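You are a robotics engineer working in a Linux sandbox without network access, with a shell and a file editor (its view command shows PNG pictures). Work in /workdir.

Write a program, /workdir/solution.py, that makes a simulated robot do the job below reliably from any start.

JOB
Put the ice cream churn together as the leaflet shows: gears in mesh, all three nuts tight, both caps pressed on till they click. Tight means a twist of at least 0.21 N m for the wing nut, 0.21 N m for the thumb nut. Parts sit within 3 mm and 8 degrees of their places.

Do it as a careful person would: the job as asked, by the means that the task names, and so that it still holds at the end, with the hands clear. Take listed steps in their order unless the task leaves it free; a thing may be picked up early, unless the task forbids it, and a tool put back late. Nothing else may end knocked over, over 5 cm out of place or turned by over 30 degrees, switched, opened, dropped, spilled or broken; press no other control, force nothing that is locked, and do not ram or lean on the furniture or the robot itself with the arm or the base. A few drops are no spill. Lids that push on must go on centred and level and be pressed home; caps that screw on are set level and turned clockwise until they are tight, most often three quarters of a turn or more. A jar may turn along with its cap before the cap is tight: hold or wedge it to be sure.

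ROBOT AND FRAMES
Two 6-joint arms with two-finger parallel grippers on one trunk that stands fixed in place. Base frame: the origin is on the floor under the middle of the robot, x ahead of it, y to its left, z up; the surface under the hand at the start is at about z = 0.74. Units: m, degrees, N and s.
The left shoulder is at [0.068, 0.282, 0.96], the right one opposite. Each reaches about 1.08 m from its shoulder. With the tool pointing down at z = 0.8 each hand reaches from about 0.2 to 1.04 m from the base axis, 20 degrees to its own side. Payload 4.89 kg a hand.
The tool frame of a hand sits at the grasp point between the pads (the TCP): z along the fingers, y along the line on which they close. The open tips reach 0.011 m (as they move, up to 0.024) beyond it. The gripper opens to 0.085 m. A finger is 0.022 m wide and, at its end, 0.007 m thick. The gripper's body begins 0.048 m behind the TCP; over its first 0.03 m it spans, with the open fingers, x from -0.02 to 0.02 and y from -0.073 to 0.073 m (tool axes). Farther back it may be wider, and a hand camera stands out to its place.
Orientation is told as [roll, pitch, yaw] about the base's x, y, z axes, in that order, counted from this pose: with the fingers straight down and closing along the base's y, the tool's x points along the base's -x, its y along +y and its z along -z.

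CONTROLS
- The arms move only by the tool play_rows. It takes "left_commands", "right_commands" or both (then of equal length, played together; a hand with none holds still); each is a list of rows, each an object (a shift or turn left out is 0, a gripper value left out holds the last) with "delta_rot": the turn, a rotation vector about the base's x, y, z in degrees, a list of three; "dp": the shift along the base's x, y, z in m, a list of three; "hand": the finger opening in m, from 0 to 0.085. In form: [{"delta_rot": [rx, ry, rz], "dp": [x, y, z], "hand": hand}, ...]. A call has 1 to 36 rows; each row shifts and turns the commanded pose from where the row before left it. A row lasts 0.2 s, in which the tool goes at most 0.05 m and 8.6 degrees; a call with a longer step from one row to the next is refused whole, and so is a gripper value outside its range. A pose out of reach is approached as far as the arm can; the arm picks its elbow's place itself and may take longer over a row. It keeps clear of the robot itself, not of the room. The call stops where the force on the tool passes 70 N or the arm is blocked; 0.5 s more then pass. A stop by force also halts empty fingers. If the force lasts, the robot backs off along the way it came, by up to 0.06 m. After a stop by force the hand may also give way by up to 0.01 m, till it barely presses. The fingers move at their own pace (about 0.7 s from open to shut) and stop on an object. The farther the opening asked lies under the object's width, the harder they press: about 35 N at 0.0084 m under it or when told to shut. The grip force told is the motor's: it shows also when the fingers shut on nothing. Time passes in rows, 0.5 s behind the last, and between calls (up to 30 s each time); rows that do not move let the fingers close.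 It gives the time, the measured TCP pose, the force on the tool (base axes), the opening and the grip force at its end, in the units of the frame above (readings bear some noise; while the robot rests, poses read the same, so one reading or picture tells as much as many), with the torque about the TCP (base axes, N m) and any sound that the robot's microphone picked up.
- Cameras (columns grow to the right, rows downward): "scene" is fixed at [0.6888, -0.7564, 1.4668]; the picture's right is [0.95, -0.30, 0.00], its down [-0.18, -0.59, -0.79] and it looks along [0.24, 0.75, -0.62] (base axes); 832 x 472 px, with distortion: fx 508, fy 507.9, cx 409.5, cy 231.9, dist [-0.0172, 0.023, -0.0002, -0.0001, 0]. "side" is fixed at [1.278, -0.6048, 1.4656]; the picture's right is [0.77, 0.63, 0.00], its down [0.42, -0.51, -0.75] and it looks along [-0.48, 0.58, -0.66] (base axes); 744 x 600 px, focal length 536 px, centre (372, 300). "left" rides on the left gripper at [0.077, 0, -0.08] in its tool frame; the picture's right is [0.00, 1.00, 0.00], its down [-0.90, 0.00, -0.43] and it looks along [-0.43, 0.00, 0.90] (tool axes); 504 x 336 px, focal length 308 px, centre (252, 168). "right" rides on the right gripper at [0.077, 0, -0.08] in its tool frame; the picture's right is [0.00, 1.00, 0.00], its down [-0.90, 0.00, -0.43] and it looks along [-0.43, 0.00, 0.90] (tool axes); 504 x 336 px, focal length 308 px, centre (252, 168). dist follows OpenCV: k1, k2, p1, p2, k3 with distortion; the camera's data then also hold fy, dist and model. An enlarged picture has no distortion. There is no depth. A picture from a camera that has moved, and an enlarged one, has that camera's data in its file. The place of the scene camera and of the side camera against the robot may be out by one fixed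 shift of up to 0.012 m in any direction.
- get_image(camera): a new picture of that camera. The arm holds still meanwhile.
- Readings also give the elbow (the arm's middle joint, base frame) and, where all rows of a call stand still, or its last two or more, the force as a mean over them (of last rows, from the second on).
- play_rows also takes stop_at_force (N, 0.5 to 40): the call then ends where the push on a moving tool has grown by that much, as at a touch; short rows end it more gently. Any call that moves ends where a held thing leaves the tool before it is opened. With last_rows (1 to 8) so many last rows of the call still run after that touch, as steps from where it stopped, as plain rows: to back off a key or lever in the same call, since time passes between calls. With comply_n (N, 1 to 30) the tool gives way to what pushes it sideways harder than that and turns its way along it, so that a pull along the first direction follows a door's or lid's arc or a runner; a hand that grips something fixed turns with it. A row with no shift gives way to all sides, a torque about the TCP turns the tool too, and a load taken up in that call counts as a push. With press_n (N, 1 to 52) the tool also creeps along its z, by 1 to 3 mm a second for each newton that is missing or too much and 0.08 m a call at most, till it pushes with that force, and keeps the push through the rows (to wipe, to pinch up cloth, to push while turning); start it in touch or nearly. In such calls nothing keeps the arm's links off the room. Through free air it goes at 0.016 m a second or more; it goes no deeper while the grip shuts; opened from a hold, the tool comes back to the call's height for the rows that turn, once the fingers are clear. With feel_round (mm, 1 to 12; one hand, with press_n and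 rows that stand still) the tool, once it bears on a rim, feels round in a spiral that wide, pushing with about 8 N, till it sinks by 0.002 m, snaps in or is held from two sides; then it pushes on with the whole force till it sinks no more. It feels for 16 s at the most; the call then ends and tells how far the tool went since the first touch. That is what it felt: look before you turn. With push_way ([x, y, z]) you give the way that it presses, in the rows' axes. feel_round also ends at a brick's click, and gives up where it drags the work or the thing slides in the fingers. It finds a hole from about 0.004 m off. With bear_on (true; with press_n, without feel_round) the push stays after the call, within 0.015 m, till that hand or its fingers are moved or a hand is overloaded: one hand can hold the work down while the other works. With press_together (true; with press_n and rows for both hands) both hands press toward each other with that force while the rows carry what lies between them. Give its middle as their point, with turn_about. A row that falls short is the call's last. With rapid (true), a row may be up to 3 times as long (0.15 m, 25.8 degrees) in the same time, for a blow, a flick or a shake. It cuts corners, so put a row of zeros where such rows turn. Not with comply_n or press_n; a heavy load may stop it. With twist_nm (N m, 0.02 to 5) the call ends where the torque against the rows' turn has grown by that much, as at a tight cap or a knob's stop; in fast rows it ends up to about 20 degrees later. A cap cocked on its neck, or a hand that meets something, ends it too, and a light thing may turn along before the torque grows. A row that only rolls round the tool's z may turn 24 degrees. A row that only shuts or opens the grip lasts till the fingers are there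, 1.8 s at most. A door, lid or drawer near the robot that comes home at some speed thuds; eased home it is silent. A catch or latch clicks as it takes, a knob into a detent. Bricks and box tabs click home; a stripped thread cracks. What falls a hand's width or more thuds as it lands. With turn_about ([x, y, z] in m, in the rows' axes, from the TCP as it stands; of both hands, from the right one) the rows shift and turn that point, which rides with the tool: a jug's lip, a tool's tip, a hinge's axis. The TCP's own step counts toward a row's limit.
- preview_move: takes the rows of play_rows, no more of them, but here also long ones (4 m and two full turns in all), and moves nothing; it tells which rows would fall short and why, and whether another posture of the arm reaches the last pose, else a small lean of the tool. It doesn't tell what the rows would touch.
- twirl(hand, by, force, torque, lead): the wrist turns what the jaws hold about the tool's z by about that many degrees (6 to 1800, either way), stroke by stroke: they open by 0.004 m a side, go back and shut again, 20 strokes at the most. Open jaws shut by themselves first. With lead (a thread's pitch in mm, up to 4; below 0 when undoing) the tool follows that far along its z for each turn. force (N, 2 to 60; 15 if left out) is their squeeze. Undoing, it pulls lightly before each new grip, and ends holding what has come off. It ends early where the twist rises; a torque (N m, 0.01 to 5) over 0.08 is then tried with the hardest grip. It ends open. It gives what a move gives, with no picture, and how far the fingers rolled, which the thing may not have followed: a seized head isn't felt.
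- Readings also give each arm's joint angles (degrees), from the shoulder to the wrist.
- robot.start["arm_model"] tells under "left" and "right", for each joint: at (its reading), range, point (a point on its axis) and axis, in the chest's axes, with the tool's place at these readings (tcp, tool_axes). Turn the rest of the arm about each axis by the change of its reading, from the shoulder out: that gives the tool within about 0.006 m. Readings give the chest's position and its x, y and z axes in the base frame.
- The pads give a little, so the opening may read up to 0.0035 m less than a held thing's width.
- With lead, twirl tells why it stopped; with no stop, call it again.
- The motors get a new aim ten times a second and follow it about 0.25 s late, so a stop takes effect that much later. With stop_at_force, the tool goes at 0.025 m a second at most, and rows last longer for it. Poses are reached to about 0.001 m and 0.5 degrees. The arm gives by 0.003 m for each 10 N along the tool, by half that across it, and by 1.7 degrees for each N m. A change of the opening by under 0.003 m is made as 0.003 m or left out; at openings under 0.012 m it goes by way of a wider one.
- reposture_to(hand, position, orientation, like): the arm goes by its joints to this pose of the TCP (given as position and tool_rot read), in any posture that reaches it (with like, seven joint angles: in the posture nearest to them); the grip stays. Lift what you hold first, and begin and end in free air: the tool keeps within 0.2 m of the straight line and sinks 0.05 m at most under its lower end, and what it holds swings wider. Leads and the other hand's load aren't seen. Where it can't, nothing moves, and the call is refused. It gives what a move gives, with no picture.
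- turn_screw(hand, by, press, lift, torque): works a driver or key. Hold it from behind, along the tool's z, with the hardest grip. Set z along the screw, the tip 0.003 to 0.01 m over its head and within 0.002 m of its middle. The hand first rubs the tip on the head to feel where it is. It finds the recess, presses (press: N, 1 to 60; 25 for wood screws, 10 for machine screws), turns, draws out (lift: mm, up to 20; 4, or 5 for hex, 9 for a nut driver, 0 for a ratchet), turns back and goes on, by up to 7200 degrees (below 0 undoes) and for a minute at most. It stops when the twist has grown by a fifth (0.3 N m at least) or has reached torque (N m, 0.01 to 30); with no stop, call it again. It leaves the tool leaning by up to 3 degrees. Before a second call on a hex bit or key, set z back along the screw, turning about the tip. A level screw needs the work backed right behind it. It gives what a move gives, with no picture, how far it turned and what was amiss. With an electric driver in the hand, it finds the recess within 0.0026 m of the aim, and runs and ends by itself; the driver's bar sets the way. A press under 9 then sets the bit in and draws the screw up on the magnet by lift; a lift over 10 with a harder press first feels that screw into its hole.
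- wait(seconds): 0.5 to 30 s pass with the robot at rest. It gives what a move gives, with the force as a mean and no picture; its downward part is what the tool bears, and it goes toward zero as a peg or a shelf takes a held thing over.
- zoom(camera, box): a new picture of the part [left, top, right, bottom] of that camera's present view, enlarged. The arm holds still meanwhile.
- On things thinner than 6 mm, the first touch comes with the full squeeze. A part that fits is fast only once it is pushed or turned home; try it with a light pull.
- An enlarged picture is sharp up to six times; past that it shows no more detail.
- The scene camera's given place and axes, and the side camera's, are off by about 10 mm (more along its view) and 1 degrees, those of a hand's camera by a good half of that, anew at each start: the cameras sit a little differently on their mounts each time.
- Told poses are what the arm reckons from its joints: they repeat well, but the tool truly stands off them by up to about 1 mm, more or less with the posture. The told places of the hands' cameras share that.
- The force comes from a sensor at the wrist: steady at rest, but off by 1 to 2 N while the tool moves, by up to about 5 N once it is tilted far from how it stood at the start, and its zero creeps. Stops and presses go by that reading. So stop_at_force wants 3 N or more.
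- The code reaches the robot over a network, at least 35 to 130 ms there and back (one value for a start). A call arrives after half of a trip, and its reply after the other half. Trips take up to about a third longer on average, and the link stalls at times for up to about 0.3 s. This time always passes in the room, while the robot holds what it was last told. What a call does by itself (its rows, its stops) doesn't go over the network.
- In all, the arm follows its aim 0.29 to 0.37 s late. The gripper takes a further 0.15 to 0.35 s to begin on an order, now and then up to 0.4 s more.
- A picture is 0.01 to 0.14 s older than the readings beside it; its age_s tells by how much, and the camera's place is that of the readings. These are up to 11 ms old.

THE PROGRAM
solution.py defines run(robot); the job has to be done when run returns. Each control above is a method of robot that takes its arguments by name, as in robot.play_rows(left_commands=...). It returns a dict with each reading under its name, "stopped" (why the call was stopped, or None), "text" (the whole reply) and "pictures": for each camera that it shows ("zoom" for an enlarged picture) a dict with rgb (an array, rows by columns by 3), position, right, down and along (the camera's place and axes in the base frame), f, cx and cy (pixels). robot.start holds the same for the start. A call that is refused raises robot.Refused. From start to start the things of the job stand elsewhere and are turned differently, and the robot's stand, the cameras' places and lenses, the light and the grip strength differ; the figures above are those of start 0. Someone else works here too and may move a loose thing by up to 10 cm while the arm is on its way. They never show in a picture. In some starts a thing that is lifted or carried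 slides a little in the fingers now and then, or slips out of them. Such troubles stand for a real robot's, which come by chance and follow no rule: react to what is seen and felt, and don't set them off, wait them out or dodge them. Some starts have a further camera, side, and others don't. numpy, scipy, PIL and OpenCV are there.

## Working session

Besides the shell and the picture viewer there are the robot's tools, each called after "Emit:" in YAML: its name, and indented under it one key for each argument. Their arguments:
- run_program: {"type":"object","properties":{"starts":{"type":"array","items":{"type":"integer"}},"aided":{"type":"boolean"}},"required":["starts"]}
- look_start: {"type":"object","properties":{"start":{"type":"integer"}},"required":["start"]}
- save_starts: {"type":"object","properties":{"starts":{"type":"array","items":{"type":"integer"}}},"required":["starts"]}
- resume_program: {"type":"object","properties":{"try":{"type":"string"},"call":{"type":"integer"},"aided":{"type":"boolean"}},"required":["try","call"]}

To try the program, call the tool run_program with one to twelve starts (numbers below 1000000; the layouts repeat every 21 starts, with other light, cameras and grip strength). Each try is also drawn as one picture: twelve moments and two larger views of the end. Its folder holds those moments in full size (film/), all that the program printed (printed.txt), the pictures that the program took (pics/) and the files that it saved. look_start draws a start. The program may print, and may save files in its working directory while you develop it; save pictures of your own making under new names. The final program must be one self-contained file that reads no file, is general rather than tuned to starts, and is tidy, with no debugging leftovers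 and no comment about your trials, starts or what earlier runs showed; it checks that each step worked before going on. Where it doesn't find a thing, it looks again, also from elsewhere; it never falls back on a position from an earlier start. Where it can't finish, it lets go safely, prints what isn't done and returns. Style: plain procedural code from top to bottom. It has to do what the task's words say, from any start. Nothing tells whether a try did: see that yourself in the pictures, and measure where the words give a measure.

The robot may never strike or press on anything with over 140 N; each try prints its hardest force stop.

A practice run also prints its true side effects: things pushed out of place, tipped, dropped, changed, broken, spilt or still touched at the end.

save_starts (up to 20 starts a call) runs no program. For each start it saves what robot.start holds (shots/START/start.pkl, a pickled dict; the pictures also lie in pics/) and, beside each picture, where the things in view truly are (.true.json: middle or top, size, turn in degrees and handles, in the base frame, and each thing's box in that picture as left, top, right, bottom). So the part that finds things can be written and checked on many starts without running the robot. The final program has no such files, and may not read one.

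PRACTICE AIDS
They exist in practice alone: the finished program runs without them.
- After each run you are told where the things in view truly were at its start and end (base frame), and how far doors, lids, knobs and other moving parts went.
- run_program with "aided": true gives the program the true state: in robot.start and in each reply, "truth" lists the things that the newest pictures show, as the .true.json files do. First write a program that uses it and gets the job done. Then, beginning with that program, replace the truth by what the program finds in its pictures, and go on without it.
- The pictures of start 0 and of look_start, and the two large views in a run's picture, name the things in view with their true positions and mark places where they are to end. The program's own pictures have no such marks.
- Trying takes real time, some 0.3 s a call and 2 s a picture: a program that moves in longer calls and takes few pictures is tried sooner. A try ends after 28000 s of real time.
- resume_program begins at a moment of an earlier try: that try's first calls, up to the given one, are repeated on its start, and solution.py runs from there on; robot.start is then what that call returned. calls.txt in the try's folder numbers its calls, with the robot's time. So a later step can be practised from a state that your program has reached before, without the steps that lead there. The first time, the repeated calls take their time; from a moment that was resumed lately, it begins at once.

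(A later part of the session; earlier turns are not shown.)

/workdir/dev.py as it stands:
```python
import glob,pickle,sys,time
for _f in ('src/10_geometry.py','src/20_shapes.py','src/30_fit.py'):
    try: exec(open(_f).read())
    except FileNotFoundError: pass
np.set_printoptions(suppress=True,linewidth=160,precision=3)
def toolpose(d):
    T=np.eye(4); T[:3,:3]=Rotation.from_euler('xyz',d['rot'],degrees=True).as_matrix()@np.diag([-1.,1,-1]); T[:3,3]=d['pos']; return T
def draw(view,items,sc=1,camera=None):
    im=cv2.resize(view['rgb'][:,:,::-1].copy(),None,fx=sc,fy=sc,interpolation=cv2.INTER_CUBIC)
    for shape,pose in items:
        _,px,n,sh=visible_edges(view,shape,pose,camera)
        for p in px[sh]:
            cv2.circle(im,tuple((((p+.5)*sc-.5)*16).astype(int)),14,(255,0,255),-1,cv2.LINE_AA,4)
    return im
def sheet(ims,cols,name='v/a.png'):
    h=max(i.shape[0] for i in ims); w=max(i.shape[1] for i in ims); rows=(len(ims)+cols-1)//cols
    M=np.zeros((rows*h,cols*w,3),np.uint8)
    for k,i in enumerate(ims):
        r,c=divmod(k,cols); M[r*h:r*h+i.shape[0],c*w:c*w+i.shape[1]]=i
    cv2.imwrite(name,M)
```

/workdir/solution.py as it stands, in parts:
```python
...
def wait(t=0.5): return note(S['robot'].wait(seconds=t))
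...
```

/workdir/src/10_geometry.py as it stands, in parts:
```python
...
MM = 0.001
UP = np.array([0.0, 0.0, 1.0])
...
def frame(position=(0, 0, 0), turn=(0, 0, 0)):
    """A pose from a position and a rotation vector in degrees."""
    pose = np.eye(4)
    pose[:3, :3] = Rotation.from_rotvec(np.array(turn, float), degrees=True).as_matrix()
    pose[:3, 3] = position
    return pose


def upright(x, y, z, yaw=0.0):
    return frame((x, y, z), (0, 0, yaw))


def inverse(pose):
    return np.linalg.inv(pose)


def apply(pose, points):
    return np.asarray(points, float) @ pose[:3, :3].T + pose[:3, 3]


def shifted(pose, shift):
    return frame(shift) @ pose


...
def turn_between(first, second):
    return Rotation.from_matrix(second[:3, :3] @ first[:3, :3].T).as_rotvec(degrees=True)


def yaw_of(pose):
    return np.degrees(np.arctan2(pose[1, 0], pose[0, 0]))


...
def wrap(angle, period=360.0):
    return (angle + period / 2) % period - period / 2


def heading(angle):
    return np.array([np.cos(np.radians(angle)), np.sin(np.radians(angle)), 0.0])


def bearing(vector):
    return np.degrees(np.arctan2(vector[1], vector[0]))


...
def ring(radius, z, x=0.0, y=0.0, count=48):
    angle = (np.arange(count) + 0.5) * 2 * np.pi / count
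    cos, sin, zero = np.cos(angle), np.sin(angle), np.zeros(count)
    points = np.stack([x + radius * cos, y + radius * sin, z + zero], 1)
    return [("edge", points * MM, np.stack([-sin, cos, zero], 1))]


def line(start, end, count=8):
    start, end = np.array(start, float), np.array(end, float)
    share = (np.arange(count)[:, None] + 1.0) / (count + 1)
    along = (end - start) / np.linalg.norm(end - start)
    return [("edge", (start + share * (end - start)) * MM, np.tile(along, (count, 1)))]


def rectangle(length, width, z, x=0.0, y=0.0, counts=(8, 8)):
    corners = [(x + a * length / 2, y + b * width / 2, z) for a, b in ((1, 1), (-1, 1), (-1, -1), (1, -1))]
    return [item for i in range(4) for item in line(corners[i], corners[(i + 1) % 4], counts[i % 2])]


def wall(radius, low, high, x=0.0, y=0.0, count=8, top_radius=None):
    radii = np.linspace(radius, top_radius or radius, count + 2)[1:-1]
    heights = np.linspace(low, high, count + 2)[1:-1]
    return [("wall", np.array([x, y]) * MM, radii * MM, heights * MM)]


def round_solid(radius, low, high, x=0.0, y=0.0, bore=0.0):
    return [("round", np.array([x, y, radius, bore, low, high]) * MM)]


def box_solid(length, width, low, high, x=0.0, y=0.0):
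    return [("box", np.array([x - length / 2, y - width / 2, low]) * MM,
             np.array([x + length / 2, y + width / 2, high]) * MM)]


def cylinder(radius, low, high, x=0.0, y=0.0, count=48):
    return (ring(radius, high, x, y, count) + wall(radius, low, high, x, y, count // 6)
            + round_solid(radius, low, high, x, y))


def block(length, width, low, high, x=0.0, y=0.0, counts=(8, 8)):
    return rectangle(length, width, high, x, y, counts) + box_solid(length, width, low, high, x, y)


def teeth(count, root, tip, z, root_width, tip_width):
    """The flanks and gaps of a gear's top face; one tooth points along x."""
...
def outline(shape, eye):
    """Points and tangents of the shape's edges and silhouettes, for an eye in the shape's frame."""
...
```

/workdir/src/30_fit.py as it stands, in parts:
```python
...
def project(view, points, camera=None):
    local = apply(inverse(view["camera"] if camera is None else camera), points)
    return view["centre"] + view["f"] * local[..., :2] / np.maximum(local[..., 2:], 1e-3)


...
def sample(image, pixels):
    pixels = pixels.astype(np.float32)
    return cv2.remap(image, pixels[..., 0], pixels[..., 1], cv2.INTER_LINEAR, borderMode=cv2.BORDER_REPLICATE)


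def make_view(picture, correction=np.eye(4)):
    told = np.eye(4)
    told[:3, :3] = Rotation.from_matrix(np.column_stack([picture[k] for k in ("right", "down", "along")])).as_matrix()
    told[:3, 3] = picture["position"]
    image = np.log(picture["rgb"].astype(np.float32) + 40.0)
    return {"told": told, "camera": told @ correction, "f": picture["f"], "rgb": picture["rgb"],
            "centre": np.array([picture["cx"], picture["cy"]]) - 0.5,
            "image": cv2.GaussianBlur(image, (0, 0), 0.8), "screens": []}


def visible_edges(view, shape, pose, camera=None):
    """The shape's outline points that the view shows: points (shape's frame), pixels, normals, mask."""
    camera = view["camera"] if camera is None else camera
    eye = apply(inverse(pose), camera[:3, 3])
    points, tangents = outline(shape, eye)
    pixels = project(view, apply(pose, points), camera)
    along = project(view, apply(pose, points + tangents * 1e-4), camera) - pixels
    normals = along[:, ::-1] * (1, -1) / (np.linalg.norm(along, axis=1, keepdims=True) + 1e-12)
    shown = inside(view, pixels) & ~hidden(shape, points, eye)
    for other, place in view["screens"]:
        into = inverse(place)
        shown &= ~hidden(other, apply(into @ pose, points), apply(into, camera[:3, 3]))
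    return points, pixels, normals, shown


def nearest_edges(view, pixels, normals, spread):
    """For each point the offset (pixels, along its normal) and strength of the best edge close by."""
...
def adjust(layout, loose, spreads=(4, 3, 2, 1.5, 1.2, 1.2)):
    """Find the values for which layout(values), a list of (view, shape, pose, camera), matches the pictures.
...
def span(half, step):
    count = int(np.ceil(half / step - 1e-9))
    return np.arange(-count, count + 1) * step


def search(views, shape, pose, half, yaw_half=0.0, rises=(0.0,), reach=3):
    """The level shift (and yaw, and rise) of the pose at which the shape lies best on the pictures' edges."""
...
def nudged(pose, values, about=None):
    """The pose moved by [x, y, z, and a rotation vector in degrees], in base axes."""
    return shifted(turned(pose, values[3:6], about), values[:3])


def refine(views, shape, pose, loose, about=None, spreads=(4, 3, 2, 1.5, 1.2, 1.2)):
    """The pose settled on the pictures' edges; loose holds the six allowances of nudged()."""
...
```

View /workdir/v/a.png

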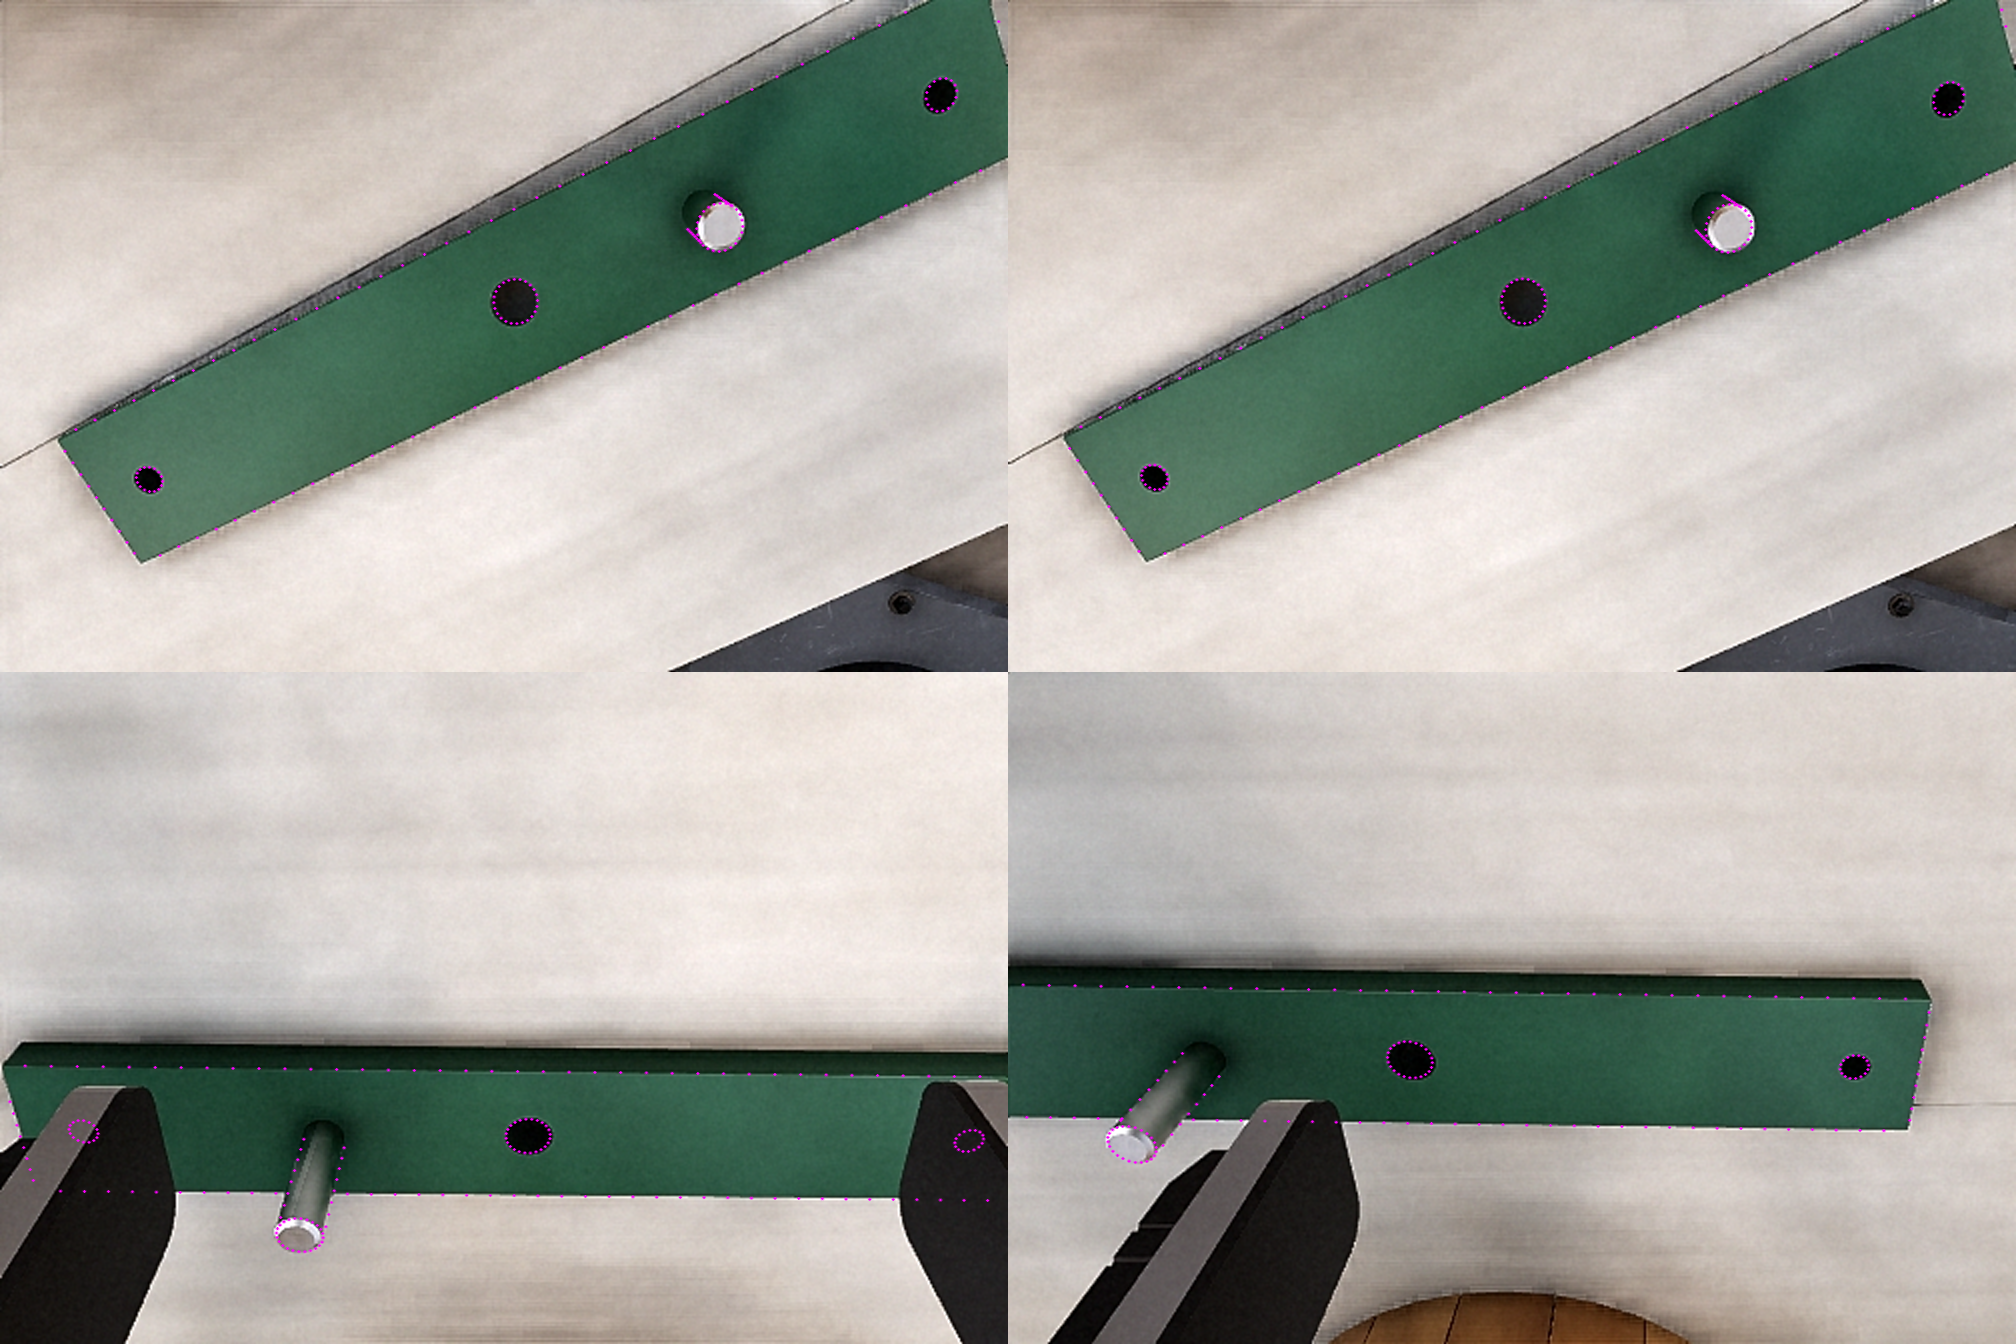

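```bash
cd /workdir
cat > src/40_motion.py <<'E'


# ---------------------------------------------------------------- the arms

SIDE = {"left": 1.0, "right": -1.0}
OTHER = {"left": "right", "right": "left"}
DOWN = frame(turn=(0, 180, 0))
MOUNT = frame((0.077, 0, -0.08)) @ frame(turn=(0, -25.4, 0)) @ frame(turn=(0, 0, 90))
ARM_OFFSET, WRIST_LINK, HAND_LENGTH, ARM_LENGTH = 0.134, 0.100, 0.242, 0.817
WRIST_RANGE = 165.0

now = {}


class Trouble(Exception):
    """A step did not work."""


def tool_pose(position, yaw=0.0, tilt=0.0):
    """The tool pointing down at that yaw; tilt > 0 swings the fingers away from the camera's side."""
    return frame(position, (0, 0, yaw)) @ frame(turn=(0, -tilt, 0)) @ DOWN


def arm_heading(hand, pose):
    wrist = pose[:3, 3] - HAND_LENGTH * pose[:3, 2] - now["shoulder"][hand]
    return bearing(wrist) + SIDE[hand] * np.degrees(np.arcsin(min(1.0, ARM_OFFSET / np.hypot(*wrist[:2]))))


def lean_and_yaw(hand, pose):
    """The tool's lean from straight down (a rotation vector) and its yaw on the branch that the wrist has."""
    axis = np.cross(-UP, pose[:3, 2])
    lean = axis / (np.linalg.norm(axis) + 1e-12) * np.degrees(np.arccos(np.clip(-pose[2, 2], -1, 1)))
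    facing = arm_heading(hand, pose)
    return lean, facing + wrap(yaw_of(frame(turn=-lean) @ pose @ DOWN) - facing)


def stretch(hand, pose):
    """The distance from shoulder to wrist, and the angle of the last joint, with the tool at the pose."""
    normal = heading(arm_heading(hand, pose) + 90)
    link = np.cross(pose[:3, 2], normal)
    link /= np.linalg.norm(link)
    wrist = pose[:3, 3] - HAND_LENGTH * pose[:3, 2] - WRIST_LINK * link - now["shoulder"][hand]
    roll = np.degrees(np.arctan2(link @ pose[:3, 1], -link @ pose[:3, 0]))
    return np.linalg.norm(wrist - (wrist @ normal) * normal), roll


def reachable(hand, pose, spare=0.008):
    length, roll = stretch(hand, pose)
    return length < ARM_LENGTH - spare and abs(roll) < WRIST_RANGE


def note(reply):
    """Take over the readings of a reply."""
    for hand in SIDE:
        if hand + "_position" in reply:
            pose = frame(reply[hand + "_position"])
            pose[:3, :3] = Rotation.from_euler("xyz", reply[hand + "_tool_rot"], degrees=True).as_matrix()
            now["tool"][hand] = pose @ DOWN
            now["force"][hand] = np.array(reply[hand + "_contact_force"])
            now["torque"][hand] = np.array(reply[hand + "_ft_torque"])
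            now["opening"][hand] = reply[hand + "_opening"]
            now["squeeze"][hand] = reply[hand + "_gripper_force"]
    now["reply"] = reply
    return reply


def between(hand, start, end, step=0.04, angle=8.0):
    """Evenly spaced poses from start (left out) to end."""
    (lean0, yaw0), (lean1, yaw1) = lean_and_yaw(hand, start), lean_and_yaw(hand, end)
    shift = end[:3, 3] - start[:3, 3]
    count = int(np.ceil(max(1e-6, np.linalg.norm(shift) / step, (np.linalg.norm(lean1 - lean0) + abs(yaw1 - yaw0)) / angle)))
    return [frame(start[:3, 3] + share * shift, lean0 + share * (lean1 - lean0))
            @ frame(turn=(0, 0, yaw0 + share * (yaw1 - yaw0))) @ DOWN for share in np.arange(1, count + 1) / count]


def play(hand, poses, opening=None, **options):
    """Send the tool through the poses, one row each. Returns why it stopped, or None."""
    rows = []
    for pose in poses:
        rows.append({"dp": (pose[:3, 3] - now["aim"][hand][:3, 3]).tolist(),
                     "delta_rot": turn_between(now["aim"][hand], pose).tolist()})
        now["aim"][hand] = pose
    if opening is not None:
        rows[0]["hand"] = float(np.clip(opening, 0, 0.085))
    for first in range(0, len(rows), 36):
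        reply = note(now["robot"].play_rows(**{hand + "_commands": rows[first:first + 36]}, **options))
        if reply["stopped"]:
            break
    aim, tool = now["aim"][hand], now["tool"][hand]
    if (reply["stopped"] or "press_n" in options or np.linalg.norm(aim[:3, 3] - tool[:3, 3]) > 0.003
            or np.linalg.norm(turn_between(aim, tool)) > 1.5):
        now["aim"][hand] = tool
    return reply["stopped"]


def go(hand, *poses, opening=None, step=0.04, angle=8.0, **options):
    """Move in straight lines through the poses."""
    path = [now["aim"][hand]]
    for pose in poses:
        path += between(hand, path[-1], pose, step, angle)
    return play(hand, path[1:], opening, **options)


def trim(hand, pose, within=0.0004, tries=3):
    """In free air, correct the aim until the measured tool is at the pose."""
    for _ in range(tries):
        miss, twist = pose[:3, 3] - now["tool"][hand][:3, 3], turn_between(now["tool"][hand], pose)
        if np.hypot(*miss[:2]) < within and abs(miss[2]) < 2 * within and np.linalg.norm(twist) < 0.35:
            break
        go(hand, nudged(now["aim"][hand], np.concatenate([miss, twist])))
    now["aim"][hand] = pose if np.linalg.norm(pose[:3, 3] - now["tool"][hand][:3, 3]) < 0.002 else now["tool"][hand]


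def set_jaws(hand, opening):
    play(hand, [now["aim"][hand]], opening)
    return now["opening"][hand]


def rest(seconds=0.5):
    note(now["robot"].wait(seconds=seconds))


# ---------------------------------------------------------------- the hand cameras

def camera_at(hand, tool):
    return tool @ MOUNT @ now["correction"][hand]


def picture(hand, points=None, border=0.0):
    """A view from the hand's camera, enlarged around the points (plus a border, in m) if there are any."""
    camera = camera_at(hand, now["tool"][hand])
    if points is None:
        taken = now["robot"].get_image(camera=hand)["pictures"][hand]
    else:
        lens = now["robot"].start["pictures"][hand]
        size = np.array(lens["rgb"].shape[1::-1], float)
        pixels = project({"camera": camera, "f": lens["f"], "centre": np.array([lens["cx"], lens["cy"]])}, points)
        extra = border * lens["f"] / np.linalg.norm(np.mean(points, 0) - camera[:3, 3])
        low, high = np.clip(pixels.min(0) - extra, 0, size), np.clip(pixels.max(0) + extra, 0, size)
        half = size / 2 * np.clip(((high - low) / size).max(), 1 / 6, 1)
        middle = np.clip((low + high) / 2, half, size - half)
        box = [int(round(value)) for value in (*(middle - half), *(middle + half))]
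        taken = now["robot"].zoom(camera=hand, box=box)["pictures"]["zoom"]
    return make_view(taken, now["tool"][hand], now["correction"][hand])


def wake(robot):
    now.clear()
    now.update({key: {} for key in ("tool", "force", "torque", "opening", "squeeze", "shoulder")}, robot=robot)
    note(robot.start)
    now["aim"] = dict(now["tool"])
    now["correction"] = {hand: np.eye(4) for hand in SIDE}
    for hand in SIDE:
        now["shoulder"][hand] = np.array(robot.start["chest position"]) + robot.start["arm_model"][hand]["point"][0]
E
python3 - <<'E'
s=open('/workdir/src/30_fit.py').read()
a=s.index('def make_view'); b=s.index('def visible_edges')
s=s[:a]+'''def make_view(taken, tool, correction):
    """A picture ready for fitting. The camera's place comes from the tool's reading, its axes from the picture."""
    told = tool @ MOUNT
    told[:3, :3] = Rotation.from_matrix(np.column_stack([taken[k] for k in ("right", "down", "along")])).as_matrix()
    image = np.log(taken["rgb"].astype(np.float32) + 40.0)
    return {"told": told, "camera": told @ correction, "f": taken["f"], "rgb": taken["rgb"],
            "centre": np.array([taken["cx"], taken["cy"]]) - 0.5,
            "image": cv2.GaussianBlur(image, (0, 0), 0.8), "screens": []}


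'''+s[b:]
open('/workdir/src/30_fit.py','w').write(s)
s=open('/workdir/dev.py').read()
s=s.replace("for _f in ('src/10_geometry.py','src/20_shapes.py','src/30_fit.py'):","for _f in sorted(glob.glob('src/*.py')):")
s+='''
now['shoulder']={'left':np.array([.06,.42,.96]),'right':np.array([.06,-.42,.96])}
def thaw(d):
    v=dict(d); v['image']=cv2.GaussianBlur(np.log(v['rgb'].astype(np.float32)+40),(0,0),0.8); return v
def load(f): return [thaw(d) for d in pickle.load(open(f,'rb'))]
'''
open('/workdir/dev.py','w').write(s)
E
cat > dbg.py <<'E'


# ======== development helpers
import pickle, time
np.set_printoptions(suppress=True,linewidth=200,precision=4)
VIEWS=[]
def keep(tag,hand,v,**k):
    d={a:b for a,b in v.items() if a not in ('image','maps')}
    d.update(tag=tag,hand=hand,tool=now['tool'][hand].copy(),opening=now['opening'][hand],tools=dict(now['tool']),openings=dict(now['opening']),**k); VIEWS.append(d); return v
def dump(): pickle.dump(VIEWS,open('views.pkl','wb'))
def extra(r):
    return [l for l in r['text'].split('\n') if not l.startswith(('t:','left_','right_','chest','left joints','right joints'))]
def brief(h,tag=''):
    r=now['reply']; print(tag,h[0],r.get('t'),r[h+'_position'],r[h+'_tool_rot'],'F',r[h+'_contact_force'],'T',r[h+'_ft_torque'],'op',r[h+'_opening'],r[h+'_gripper_force'],r['stopped'] or '',*extra(r))
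def truth(r=None):
    T={}
    for t in (r or now['robot'].start).get('truth',[]):
        n=t['name']
        while n in T: n+='2'
        T[n]=t
    return T
def lookat(h,P,dist,tilt=0,yaw=0,off=0):
    T=tool_pose((0,0,0),yaw,tilt); a=np.radians(25.4-off)
    d=T[:3,:3]@[-np.sin(a),0,np.cos(a)]
    for k in range(30):
        T=tool_pose((0,0,0),yaw,tilt); d=T[:3,:3]@[-np.sin(a),0,np.cos(a)]
        T[:3,3]=np.array(P)-dist*d-T[:3,:3]@[0.077,0,-0.08]
        if reachable(h,T): break
        tilt+=2
    go(h,T)
E
cat > mk.sh <<'E'
#!/bin/bash
# usage: mk.sh exp.py  -> dev solution
cd /workdir; cat src/*.py dbg.py "$@" > solution.py; python3 -m py_compile solution.py
E
chmod +x mk.sh
cat > exp.py <<'E'
def run(robot):
    wake(robot); T=truth()
    C={k:np.array(v['centre']) for k,v in T.items()}
    f=C['gear frame'].copy(); f[2]=0.75
    for h,s in (('left',1),('right',-1)):
        def fr():
            keep('frame',h,picture(h,f+np.array([[0,.126,0],[0,-.126,0]]),0.03))
            r=now['reply']; print(stretch(h,now['tool'][h]),r[h+'_joint angles'],(now['tool'][h]-now['aim'][h])[:3,3]*1e3)
        for yaw in (-135,-90,-45,0,45,90,135):
            go(h,tool_pose([f[0]-0.02,f[1],0.97],yaw-25*s)); fr()
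        for (dx,dy,z,tilt) in ((-0.02,0,1.08,0),(-0.05,0,0.86,0),(-0.05,0.09,0.88,0),(-0.05,-0.09,0.88,0),(-0.15,0,0.9,25),(0.03,0,1.0,-15)):
            go(h,tool_pose([f[0]+dx,f[1]+dy,z],0,tilt)); fr()
        go(h,tool_pose([0.70,0.55*s,0.95]))
        for w in (0.085,0.06,0.04,0.02,0.0):
            set_jaws(h,w); keep('fing',h,picture(h,apply(now['tool'][h],[[.011,w/2+.01,.024],[.011,-w/2-.01,-.012]]),0.012))
        set_jaws(h,0.085)
        if h=='right': L=(('thumb nut',.05),('grip cap',.04),('crank arm',.09),('shaft cap',.04),('crank grip',.06),('small gear',.08),('large gear',.08))
        else: L=(('can lid',.12),('wing nut',.04),('scraper slat',.16),('dasher',.2),('cream can',.16),('churn tub',.24))
        for n,sz in L:
            big=sz>0.15
            go(h,tool_pose([0.65,0.35*s,1.08]))
            for tilt,yaw,dist,off in ((0,0,0.42 if big else 0.3,12),(25,50,0.42 if big else 0.3,8),(25,-50,0.42 if big else 0.3,8),(50,0,0.5 if big else 0.33,10)):
                if n in('churn tub',): yaw=yaw*0.5-20
                if n in('large gear',): yaw=yaw*0.5+20
                lookat(h,C[n],dist,tilt,yaw,off); keep(n,h,picture(h,C[n][None],sz/2))
        go(h,tool_pose([0.5,0.4*s,1.1]))
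    go('right',tool_pose([0.55,-0.25,1.0],0))
    lookat('left',[0.55,-0.25,1.08],0.5,70,-90,0)
    for yaw,w in ((0,0.085),(90,0.085),(90,0.03),(90,0.0)):
        go('right',tool_pose([0.55,-0.25,1.0],yaw),opening=w); rest(); keep('gripper','left',picture('left',np.array([[.55,-.25,1.08]]),0.13))
    dump()
E
./mk.sh exp.py
```

```text
(no output)
```

Emit:
run_program:
  starts: [0]
  aided: true

```text
start 0: the program ran to its end; ended at 308 s after 209 calls; force stops 0; side effects: none; picture: runs/009_start0/film.png
truly, at the start (base frame, m): churn tub middle [0.899, 0.031, 0.826], turned -92.0 degrees; cream can middle [0.916, 0.267, 0.799], turned -94.0 degrees; dasher middle [0.944, 0.412, 0.84], turned -102.0 degrees; scraper slat middle [0.891, 0.449, 0.793], turned -102.0 degrees; scraper slat middle [0.881, 0.4, 0.793], turned -102.0 degrees; can lid middle [0.751, 0.243, 0.752], turned -78.0 degrees; gear frame middle [0.72, 0.021, 0.761], turned -92.0 degrees; large gear middle [0.938, -0.15, 0.749], turned -91.0 degrees; small gear middle [0.973, -0.256, 0.768], turned -89.0 degrees; crank arm middle [0.857, -0.249, 0.768], turned -84.0 degrees; crank grip middle [0.92, -0.323, 0.758], turned -104.0 degrees; wing nut middle [0.781, 0.344, 0.75], turned -104.0 degrees; wing nut middle [0.791, 0.452, 0.75], turned -74.0 degrees; shaft cap middle [0.909, -0.272, 0.747], turned -94.0 degrees; thumb nut middle [0.726, -0.157, 0.748], turned -100.0 degrees; grip cap middle [0.799, -0.312, 0.747], turned -125.0 degrees
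truly, at the end (base frame, m): churn tub middle [0.899, 0.031, 0.826], turned -92.0 degrees; cream can middle [0.916, 0.267, 0.799], turned -94.0 degrees; dasher middle [0.944, 0.412, 0.84], turned -102.0 degrees; scraper slat middle [0.891, 0.449, 0.793], turned -102.0 degrees; scraper slat middle [0.881, 0.4, 0.793], turned -102.0 degrees; can lid middle [0.751, 0.243, 0.752], turned -78.0 degrees; gear frame middle [0.72, 0.021, 0.761], turned -92.0 degrees; large gear middle [0.938, -0.15, 0.749], turned -91.0 degrees; small gear middle [0.973, -0.256, 0.768], turned -89.0 degrees; crank arm middle [0.857, -0.249, 0.768], turned -84.0 degrees; crank grip middle [0.92, -0.323, 0.758], turned -104.0 degrees; wing nut middle [0.781, 0.344, 0.75], turned -104.0 degrees; wing nut middle [0.791, 0.452, 0.75], turned -74.0 degrees; shaft cap middle [0.909, -0.272, 0.747], turned -94.0 degrees; thumb nut middle [0.726, -0.157, 0.748], turned -100.0 degrees; grip cap middle [0.799, -0.312, 0.747], turned -125.0 degrees
3  0. ]
(np.float64(0.6904834412411065), np.float64(-132.0752737154519)) [21.8, 37.7, 0.0, 64.6, 102.2, 90.1, 132.1] [-0.2 -0.3  0. ]
(np.float64(0.7365941411344267), np.float64(-21.575784693814956)) [21.7, 36.0, 0.0, 51.2, 87.4, 89.9, 21.5] [0.1 0.2 1.1]
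(np.float64(0.6318659348398566), np.float64(-22.54744563450238)) [22.6, 39.5, 0.0, 78.8, 118.5, 90.0, 22.6] [0.  0.3 0.5]
(np.float64(0.5913279179696294), np.float64(-15.454845643006585)) [15.5, 32.6, 0.0, 87.3, 120.2, 89.8, 15.5] [-0.4  0.3  0.8]
(np.float64(0.6887983782633903), np.float64(-28.772555647530538)) [28.8, 45.3, 0.0, 65.2, 110.6, 89.9, 28.8] [0.3 0.7 0.8]
(np.float64(0.4778768618387714), np.float64(-28.23477750232238)) [30.8, 24.1, 0.0, 108.5, 154.6, 102.3, 28.3] [ 0.3 -1.   0.7]
(np.float64(0.8016759929550269), np.float64(-18.273701701866987)) [19.0, 57.5, 0.0, 22.0, 65.4, 85.4, 18.2] [-0.4 -0.4  1.5]
(np.float64(0.71105852172436), np.float64(134.6951151662875)) [24.7, 41.1, 0.0, 59.1, 100.3, 90.0, 134.7] [-0.2  0.6 -0.5]
(np.float64(0.7110752101949928), np.float64(89.66365286372995)) [24.7, 41.1, 0.0, 59.0, 100.2, 89.9, 89.7] [-0.2  0.6 -0.8]
(np.float64(0.7111554622918168), np.float64(44.818538012056656)) [24.6, 41.1, 0.0, 58.9, 100.1, 89.8, 44.8] [-0.1  0.5 -0.8]
(np.float64(0.711988572107476), np.float64(-0.2808243497894705)) [24.6, 41.2, 0.0, 58.8, 99.9, 89.8, -0.3] [ 0.   0.5 -0.9]
(np.float64(0.711463247469368), np.float64(-45.33653440653567)) [24.7, 41.2, 0.0, 58.9, 100.1, 89.9, -45.3] [ 0.1  0.6 -0.8]
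(np.float64(0.7118022951964899), np.float64(-90.34570028452237)) [24.7, 41.2, 0.0, 58.8, 100.0, 89.9, -90.3] [ 0.1  0.6 -0.7]
(np.float64(0.7125938024493155), np.float64(-135.41699341473992)) [24.7, 41.3, 0.0, 58.6, 99.8, 90.0, -135.5] [ 0.2  0.6 -0.7]
(np.float64(0.7563377725201731), np.float64(24.854356922900244)) [24.7, 40.2, 0.0, 44.5, 84.9, 89.9, 24.9] [-0.3  0.6 -1.1]
(np.float64(0.6562949953587379), np.float64(25.747496251907766)) [25.6, 42.8, 0.0, 73.2, 115.9, 89.9, 25.8] [ 0.1  0.9 -1.5]
(np.float64(0.7162746437492687), np.float64(31.631687401523173)) [31.5, 49.5, 0.0, 57.6, 107.0, 90.0, 31.7] [-0.4  0.4 -0.9]
(np.float64(0.6121474153568289), np.float64(18.964535540272937)) [18.9, 35.3, 0.0, 83.0, 118.4, 89.7, 19.0] [ 0.3  0.3 -1.2]
(np.float64(0.5070655096832782), np.float64(31.969243236259608)) [34.4, 27.3, 0.0, 103.4, 151.8, 103.6, 32.0] [-0.3  1.1 -1.3]
(np.float64(0.8165976898006865), np.float64(21.0539717496889)) [21.5, 66.9, 0.0, 3.9, 57.3, 84.4, 21.0] [-1.6  0.5 -1.5]
```

```bash
cd /workdir && cp runs/009_start0/views.pkl geo1.pkl && cat > cal1.py <<'E'
from dev import *
from scipy.optimize import least_squares
D=load('geo1.pkl')
def FR(t=10,L=252,W=40,hx=110,r1=3.5,r0=5.5,px=50,pr=5,top=41): return rectangle(L,W,t,counts=(40,10))+box_solid(L,W,0,t)+ring(r1,t,hx,0,16)+ring(r1,t,-hx,0,16)+ring(r0,t,0,0,24)+wall(pr,t,top,px,0)+round_solid(pr,t,top,px,0)+ring(pr,top,px,0,24)
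XS={}
for h in ('left','right'):
    V=[d for d in D if d['tag']=='frame' and d['hand']==h]
    P0=upright(.72,.021,.74,-92); obs=[]
    key=np.array([[110,0,10],[-110,0,10],[0,0,10],[0,20,10],[0,-20,10]])*MM
    for v in V:
        p,s=search([v],FR(),P0,0.016,3,rises=span(.02,.005))
        p,s2=refine([v],FR(),p,[.005,.005,.005,1,1,2]); obs.append(project(v,apply(p,key)))
    def res(x):
        X=frame(x[:3],x[3:6]); P=nudged(P0,[x[6],x[7],0,0,0,x[8]])
        return np.concatenate([(project(v,apply(P,key),v['told']@X)-o).ravel() for v,o in zip(V,obs)])
    x=least_squares(res,np.zeros(9),loss='soft_l1',x_scale=[.001]*3+[.1]*3+[.001,.001,.1]).x
    d0=np.array([10,252,40,110,3.5,5.5,50,5,41.]); f0=[v['f'] for v in V]
    for mode in (0,1,2):
        def layout(y):
            X=frame(x[:3]+y[:3],x[3:6]+y[3:6]); P=nudged(P0,[x[6]+y[6],x[7]+y[7],y[9],0,0,x[8]+y[8]]); sh=FR(*(d0+y[11:]))
            return [(v,sh,P,v['told']@X@np.diag([1,1,1+y[10],1])) for v in V]
        y,sup=adjust(layout,[.003]*3+[.5]*3+[.003,.003,1,.002,[1e-6,1e-6,.02][mode]]+[1e-4]+[[1e-4,1,1][mode]]*8)
        print(h,mode,'X',(x[:3]+y[:3])*1e3,x[3:6]+y[3:6],'P',layout(y)[0][2][:3,3]*1e3,round(yaw_of(layout(y)[0][2]),2),round(sup,2),'f',round(y[10],4),(d0+y[11:]).round(2))
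        R=[]
        for v,sh,P,c in layout(y):
            v['camera']=c; p,s=refine([v],sh,P,[.002,.002,0,0,0,1]); R.append((p-P)[:2,3]*1e3)
        print('   ',np.array(R).T.round(2).tolist())
        if mode==1: XS[h]=frame(x[:3]+y[:3],x[3:6]+y[3:6])
pickle.dump(XS,open('X0.pkl','wb'))
G=[d for d in D if d['tag']=='gripper']; ims=[]
for v in G:
    v['camera']=v['told']@XS['left']; T=v['tools']['right']
    # orthographic resample on the plane through the tool axis, 1 px = 0.5 mm
    a,b=np.meshgrid(np.arange(-125,125,.5),np.arange(270,-40,-.5)); P=T[:3,3]+np.stack([a,a*0,b],-1)*MM
    im=sample(v['rgb'][:,:,::-1].copy(),project(v,P)); im=(255*(im/255.)**0.55).astype('u1')
    for k in range(-120,121,20): cv2.line(im,((k+125)*2,0),((k+125)*2,619),(0,200,255) if k else (0,0,255),1)
    for k in range(-40,270,20): cv2.line(im,(0,(270-k)*2),(499,(270-k)*2),(0,200,255) if k else (0,0,255),1); cv2.putText(im,str(k),(0,(270-k)*2),0,.4,(255,0,0))
    ims.append(im)
sheet(ims,4)
E
time python3 cal1.py
```

```text
left 0 X [-2.736 -0.309 16.65 ] [-0.193 -0.474  0.571] P [720.462  21.543 741.171] -91.73 0.94 f -0.0 [ 10.  252.   40.  110.    3.5   5.5  50.    5.   41. ]
    [[0.22, -0.16, -0.43, 0.07, -0.05, -0.14, 0.02, 0.04, 0.16, -0.11, -0.05, 0.1, 0.05], [-0.01, -0.36, -0.13, -0.08, -0.1, -0.33, 0.06, 0.06, 0.17, 0.17, 0.27, 0.02, 0.04]]
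left 1 X [-2.736 -0.309 16.65 ] [-0.193 -0.474  0.571] P [720.462  21.543 741.171] -91.73 0.94 f -0.0 [ 10.  252.   40.  110.    3.5   5.5  50.    5.   41. ]
    [[0.22, -0.16, -0.43, 0.07, -0.05, -0.14, 0.02, 0.04, 0.16, -0.11, -0.05, 0.1, 0.05], [-0.01, -0.36, -0.13, -0.08, -0.1, -0.33, 0.06, 0.06, 0.17, 0.17, 0.27, 0.02, 0.04]]
left 2 X [-2.688 -0.327 17.43 ] [-0.205 -0.486  0.574] P [720.46   21.536 741.222] -91.73 0.94 f -0.0031 [ 10.  252.   40.  110.    3.5   5.5  50.    5.   41. ]
    [[0.21, -0.16, -0.43, 0.08, -0.04, -0.13, 0.02, 0.0, 0.13, -0.11, -0.05, 0.11, 0.07], [-0.02, -0.39, -0.17, -0.1, -0.08, -0.29, 0.1, 0.05, 0.14, 0.2, 0.3, 0.02, 0.03]]
right 0 X [ 1.379 -5.208 12.887] [ 0.359 -0.029  0.416] P [719.681  20.64  739.16 ] -91.93 0.86 f -0.0 [ 10.  252.   40.  110.    3.5   5.5  50.    5.   41. ]
    [[0.26, -0.21, 0.01, 0.12, -0.0, -0.16, -0.04, 0.34, -0.06, 0.13, 0.11, -0.31, -0.28], [0.11, 0.1, -0.31, -0.05, -0.18, 0.03, 0.32, -0.07, 0.23, -0.38, 0.41, -0.13, 0.79]]
right 1 X [ 1.379 -5.208 12.887] [ 0.359 -0.029  0.416] P [719.681  20.64  739.16 ] -91.93 0.86 f -0.0 [ 10.  252.   40.  110.    3.5   5.5  50.    5.   41. ]
    [[0.26, -0.21, 0.01, 0.12, -0.0, -0.16, -0.04, 0.34, -0.06, 0.13, 0.11, -0.31, -0.28], [0.11, 0.1, -0.31, -0.05, -0.18, 0.03, 0.32, -0.07, 0.23, -0.38, 0.41, -0.13, 0.79]]
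right 2 X [ 1.409 -5.186 15.001] [ 0.345 -0.035  0.421] P [719.676  20.648 739.32 ] -91.94 0.86 f -0.0086 [ 10.  252.   40.  110.    3.5   5.5  50.    5.   41. ]
    [[0.28, -0.18, 0.02, 0.14, 0.02, -0.14, -0.04, 0.19, -0.13, 0.14, 0.12, -0.31, -0.25], [0.08, 0.02, -0.29, 0.03, -0.07, 0.13, 0.36, -0.01, 0.14, -0.38, 0.36, -0.03, 0.73]]
real	0m10.196s
user	0m9.346s
sys	0m0.738s
```

View /workdir/v/a.png

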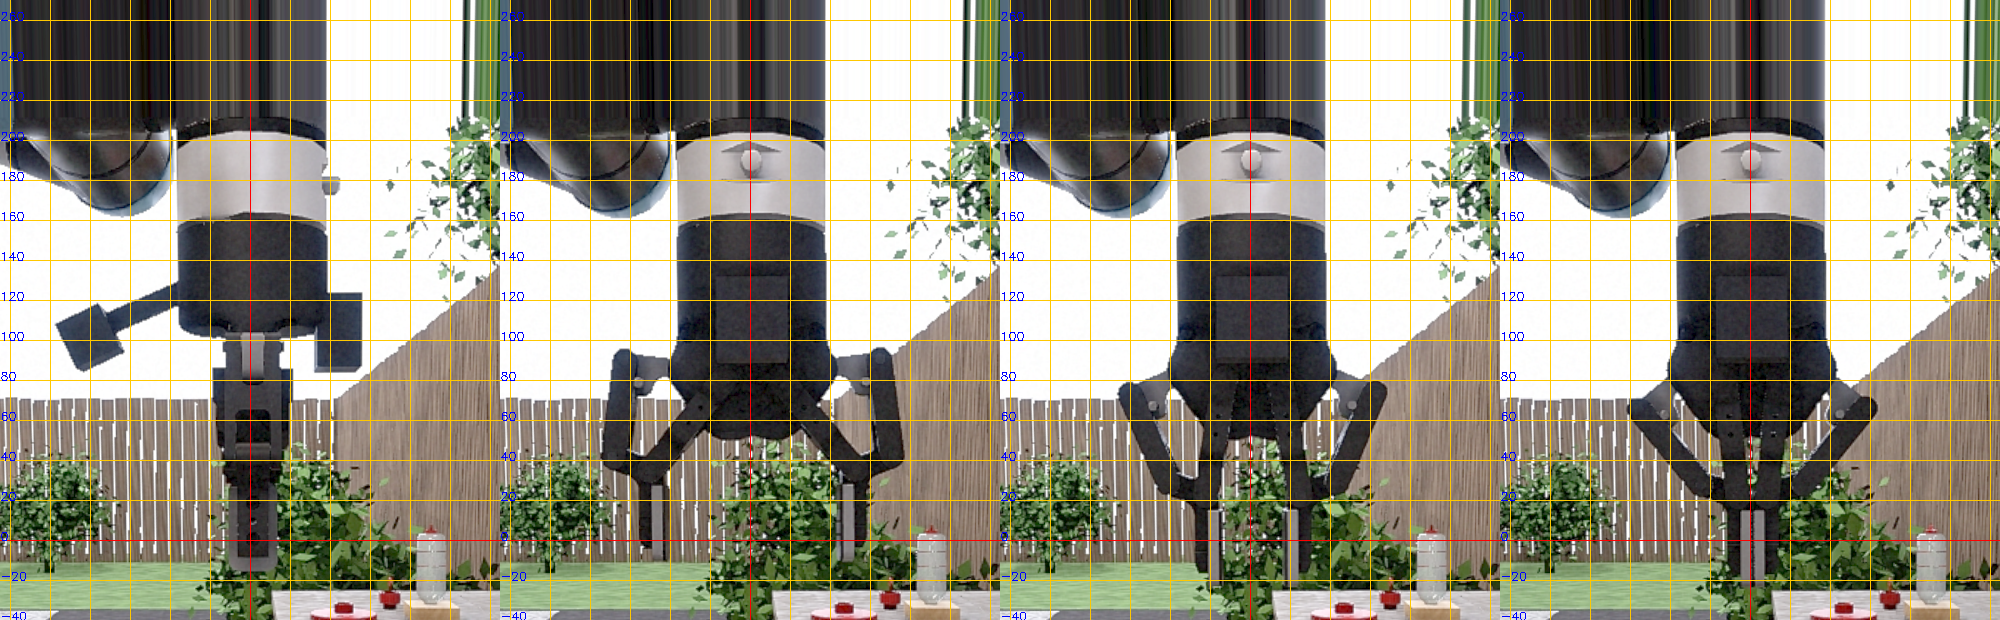

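```bash
cd /workdir && cat >> dev.py <<'E'
def measure(fn,dims,V,pose,loose=1.0,fixed=(),spreads=(7,5,4,3,2,1.5,1.2,1.2),pl=(.002,.002,.0003,1e-6,1e-6,2)):
    names=[k for k in dims if k not in fixed]; n=len(names)
    L=np.array([loose]*n+list(pl)+[.0002]*(2*len(V)))
    def lay(y):
        d=dict(dims); d.update({k:dims[k]+y[i] for i,k in enumerate(names)})
        sh=fn(**d); P=nudged(pose,y[n:n+6])
        return d,sh,[shifted(P,[y[n+6+2*i],y[n+7+2*i],0]) for i in range(len(V))],P
    y=np.zeros(len(L))
    for sp in spreads:
        d,sh,Ps,_=lay(y); A=[]
        for v,P in zip(V,Ps):
            pts,px,nr,shown=visible_edges(v,sh,P); o,st=nearest_edges(v,px,nr,sp); A.append((shown,nr,px+o[:,None]*nr,st))
        def mis(y):
            d,sh,Ps,_=lay(y); out=[]
            for v,P,(shown,nr,px,st) in zip(V,Ps,A):
                pts,_=outline(sh,apply(inverse(P),v['camera'][:3,3])); out.append(((project(v,apply(P,pts))-px)*nr).sum(1)[shown])
            return np.concatenate(out)
        st=np.concatenate([a[3][a[0]] for a in A]); e=mis(y); J=np.column_stack([(mis(y+s*1e-3)-e)*1e3 for s in np.diag(L)])
        tr=st**2/(st**2+.03**2); s=np.zeros(len(L))
        for _ in range(5):
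            w=tr/(1+((e+J@s)/(.5*sp))**2)/4
            s=-np.linalg.solve((J.T*w)@J+np.eye(len(L)),(J.T*w)@e+y/L)
        y=y+s*L
    d,sh,Ps,P=lay(y)
    print({k:round(float(v),2) for k,v in d.items()},'pose',(P[:3,3]*1e3).round(1),round(yaw_of(P),1),'sup',round(float(np.mean(tr*(abs(e+J@s)<1.2))),2))
    return d,sh,Ps,P
E
cat > meas1.py <<'E'
from dev import *
D=load('geo1.pkl'); XS=pickle.load(open('X0.pkl','rb'))
for d in D: d['camera']=d['told']@XS[d['hand']]
Z={'left':.7411,'right':.7392}
def thumb(rf,hf,r,h,b): return ring(rf,hf)+ring(rf,0)+round_solid(rf,0,hf)+cylinder(r,hf,h)+ring(b,h,count=24)
def cap(r,h1,r2,h): return cylinder(r,0,h1)+ring(r,0)+ring(r2,h)+round_solid(r2,h1,h)
def crank(s,h,hole,w,ha,end,px,pr,ph,pr2): return block(s,s,0,h)+rectangle(s,s,0)+rectangle(hole,hole,h)+block(end-s/2,w,0,ha,(end+s/2)/2,counts=(16,5))+cylinder(pr,ha,ph,px,count=24)+ring(pr2,56,px,count=16)
def grip(r,h,b,b2,hb): return cylinder(r,0,h)+ring(r,0)+ring(b,h)+ring(b2,hb)+round_solid(r,0,h,bore=b)[:0]
def small(root,tip,t,rw,tw,r,h,s,hs,sr,top): return teeth(16,root,tip,t,rw,tw)+cylinder(r,t,h)+block(s,s,h,hs)+wall(3,hs,56)+round_solid(3,hs,57)+ring(sr,top,count=16)
def large(root,tip,t,rw,tw,s,h,hole): return teeth(24,root,tip,t,rw,tw)+block(s,s,t,h)+rectangle(hole,hole,h,counts=(5,5))+rectangle(s,s,t)
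def lid(R,t,r,h,b): return ring(R,t,count=72)+round_solid(R,0,t)+cylinder(r,t,h)+ring(b,h,count=24)
def wing(r,h,b,x0,x1,w,top): return cylinder(r,0,h)+ring(r,0)+ring(b,h,count=24)+[i for s in (1,-1) for i in rectangle(x1-x0,w,top,s*(x0+x1)/2,counts=(3,3))+box_solid(10,w,8,top,s*11)]
J=[('thumb nut',thumb,dict(rf=14.5,hf=2,r=13.7,h=15,b=3.5),(.726,-.157,-100)),
('grip cap',cap,dict(r=9,h1=12,r2=7,h=14),(.799,-.312,0)),
('crank arm',crank,dict(s=30,h=10,hole=17,w=18,ha=8,end=76,px=68,pr=4,ph=55,pr2=2.8),(.857-.0305*np.cos(np.radians(-84)),-.249-.0305*np.sin(np.radians(-84)),-84)),
('crank grip',grip,dict(r=12,h=36,b=5.8,b2=4.5,hb=35),(.92,-.323,0)),
('small gear',small,dict(root=17.5,tip=22.5,t=10,rw=4.5,tw=1.6,r=13,h=36,s=16,hs=45,sr=2,top=57),(.973,-.256,-89)),
('large gear',large,dict(root=27.5,tip=32.5,t=10,rw=4.5,tw=1.6,s=22,h=18,hole=7.7),(.938,-.15,-91)),
('can lid',lid,dict(R=51,t=8,r=14,h=24,b=5.75),(.751,.243,0)),
('wing nut',wing,dict(r=8,h=9,b=3.5,x0=12,x1=16,w=4,top=19),(.781,.344,-104)),]
ims=[]
for n,fn,dims,(x,y,yaw) in J:
    V=[d for d in D if d['tag']==n]
    P=upright(x,y,Z[V[0]['hand']],yaw); P,_=search(V[:1],fn(**dims),P,.002,2 if yaw else 0)
    print(n,end=' '); d,sh,Ps,P=measure(fn,dims,V,P)
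    ims+=[draw(V[i],[(sh,Ps[i])]) for i in (1,3)]
sheet(ims,4)
E
time python3 meas1.py
```

```text
thumb nut {'rf': 14.06, 'hf': 3.33, 'r': 13.15, 'h': 14.72, 'b': 3.32} pose [ 726.  -157.   739.7] -97.7 sup 0.74
grip cap {'r': 8.89, 'h1': 11.67, 'r2': 6.99, 'h': 13.77} pose [ 798.9 -312.   739.9] -0.0 sup 0.89
crank arm {'s': 29.58, 'h': 9.86, 'hole': 17.7, 'w': 15.57, 'ha': 8.99, 'end': 75.62, 'px': 66.01, 'pr': 4.01, 'ph': 54.78, 'pr2': 2.77} pose [ 854.  -218.7  739.7] -83.8 sup 0.85
crank grip {'r': 11.79, 'h': 35.93, 'b': 5.72, 'b2': 4.5, 'hb': 35.0} pose [ 919.4 -323.5  739.8] 0.0 sup 0.75
small gear {'root': 17.51, 'tip': 22.41, 't': 8.32, 'rw': 4.52, 'tw': 1.45, 'r': 13.61, 'h': 36.48, 's': 16.39, 'hs': 44.65, 'sr': 1.98, 'top': 57.31} pose [ 972.8 -255.6  739.1] -88.9 sup 0.84
large gear {'root': 27.57, 'tip': 32.48, 't': 8.92, 'rw': 4.61, 'tw': 1.57, 's': 21.91, 'h': 18.76, 'hole': 7.33} pose [ 938.  -150.2  739.2] -90.9 sup 0.92
can lid {'R': 50.96, 't': 9.16, 'r': 13.78, 'h': 23.38, 'b': 5.72} pose [751.7 243.8 741.1] 0.0 sup 0.88
wing nut {'r': 8.05, 'h': 9.22, 'b': 3.36, 'x0': 10.85, 'x1': 15.92, 'w': 3.62, 'top': 18.33} pose [781.8 344.6 740.9] -103.8 sup 0.85
real	0m3.055s
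user	0m2.763s
sys	0m0.358s
```

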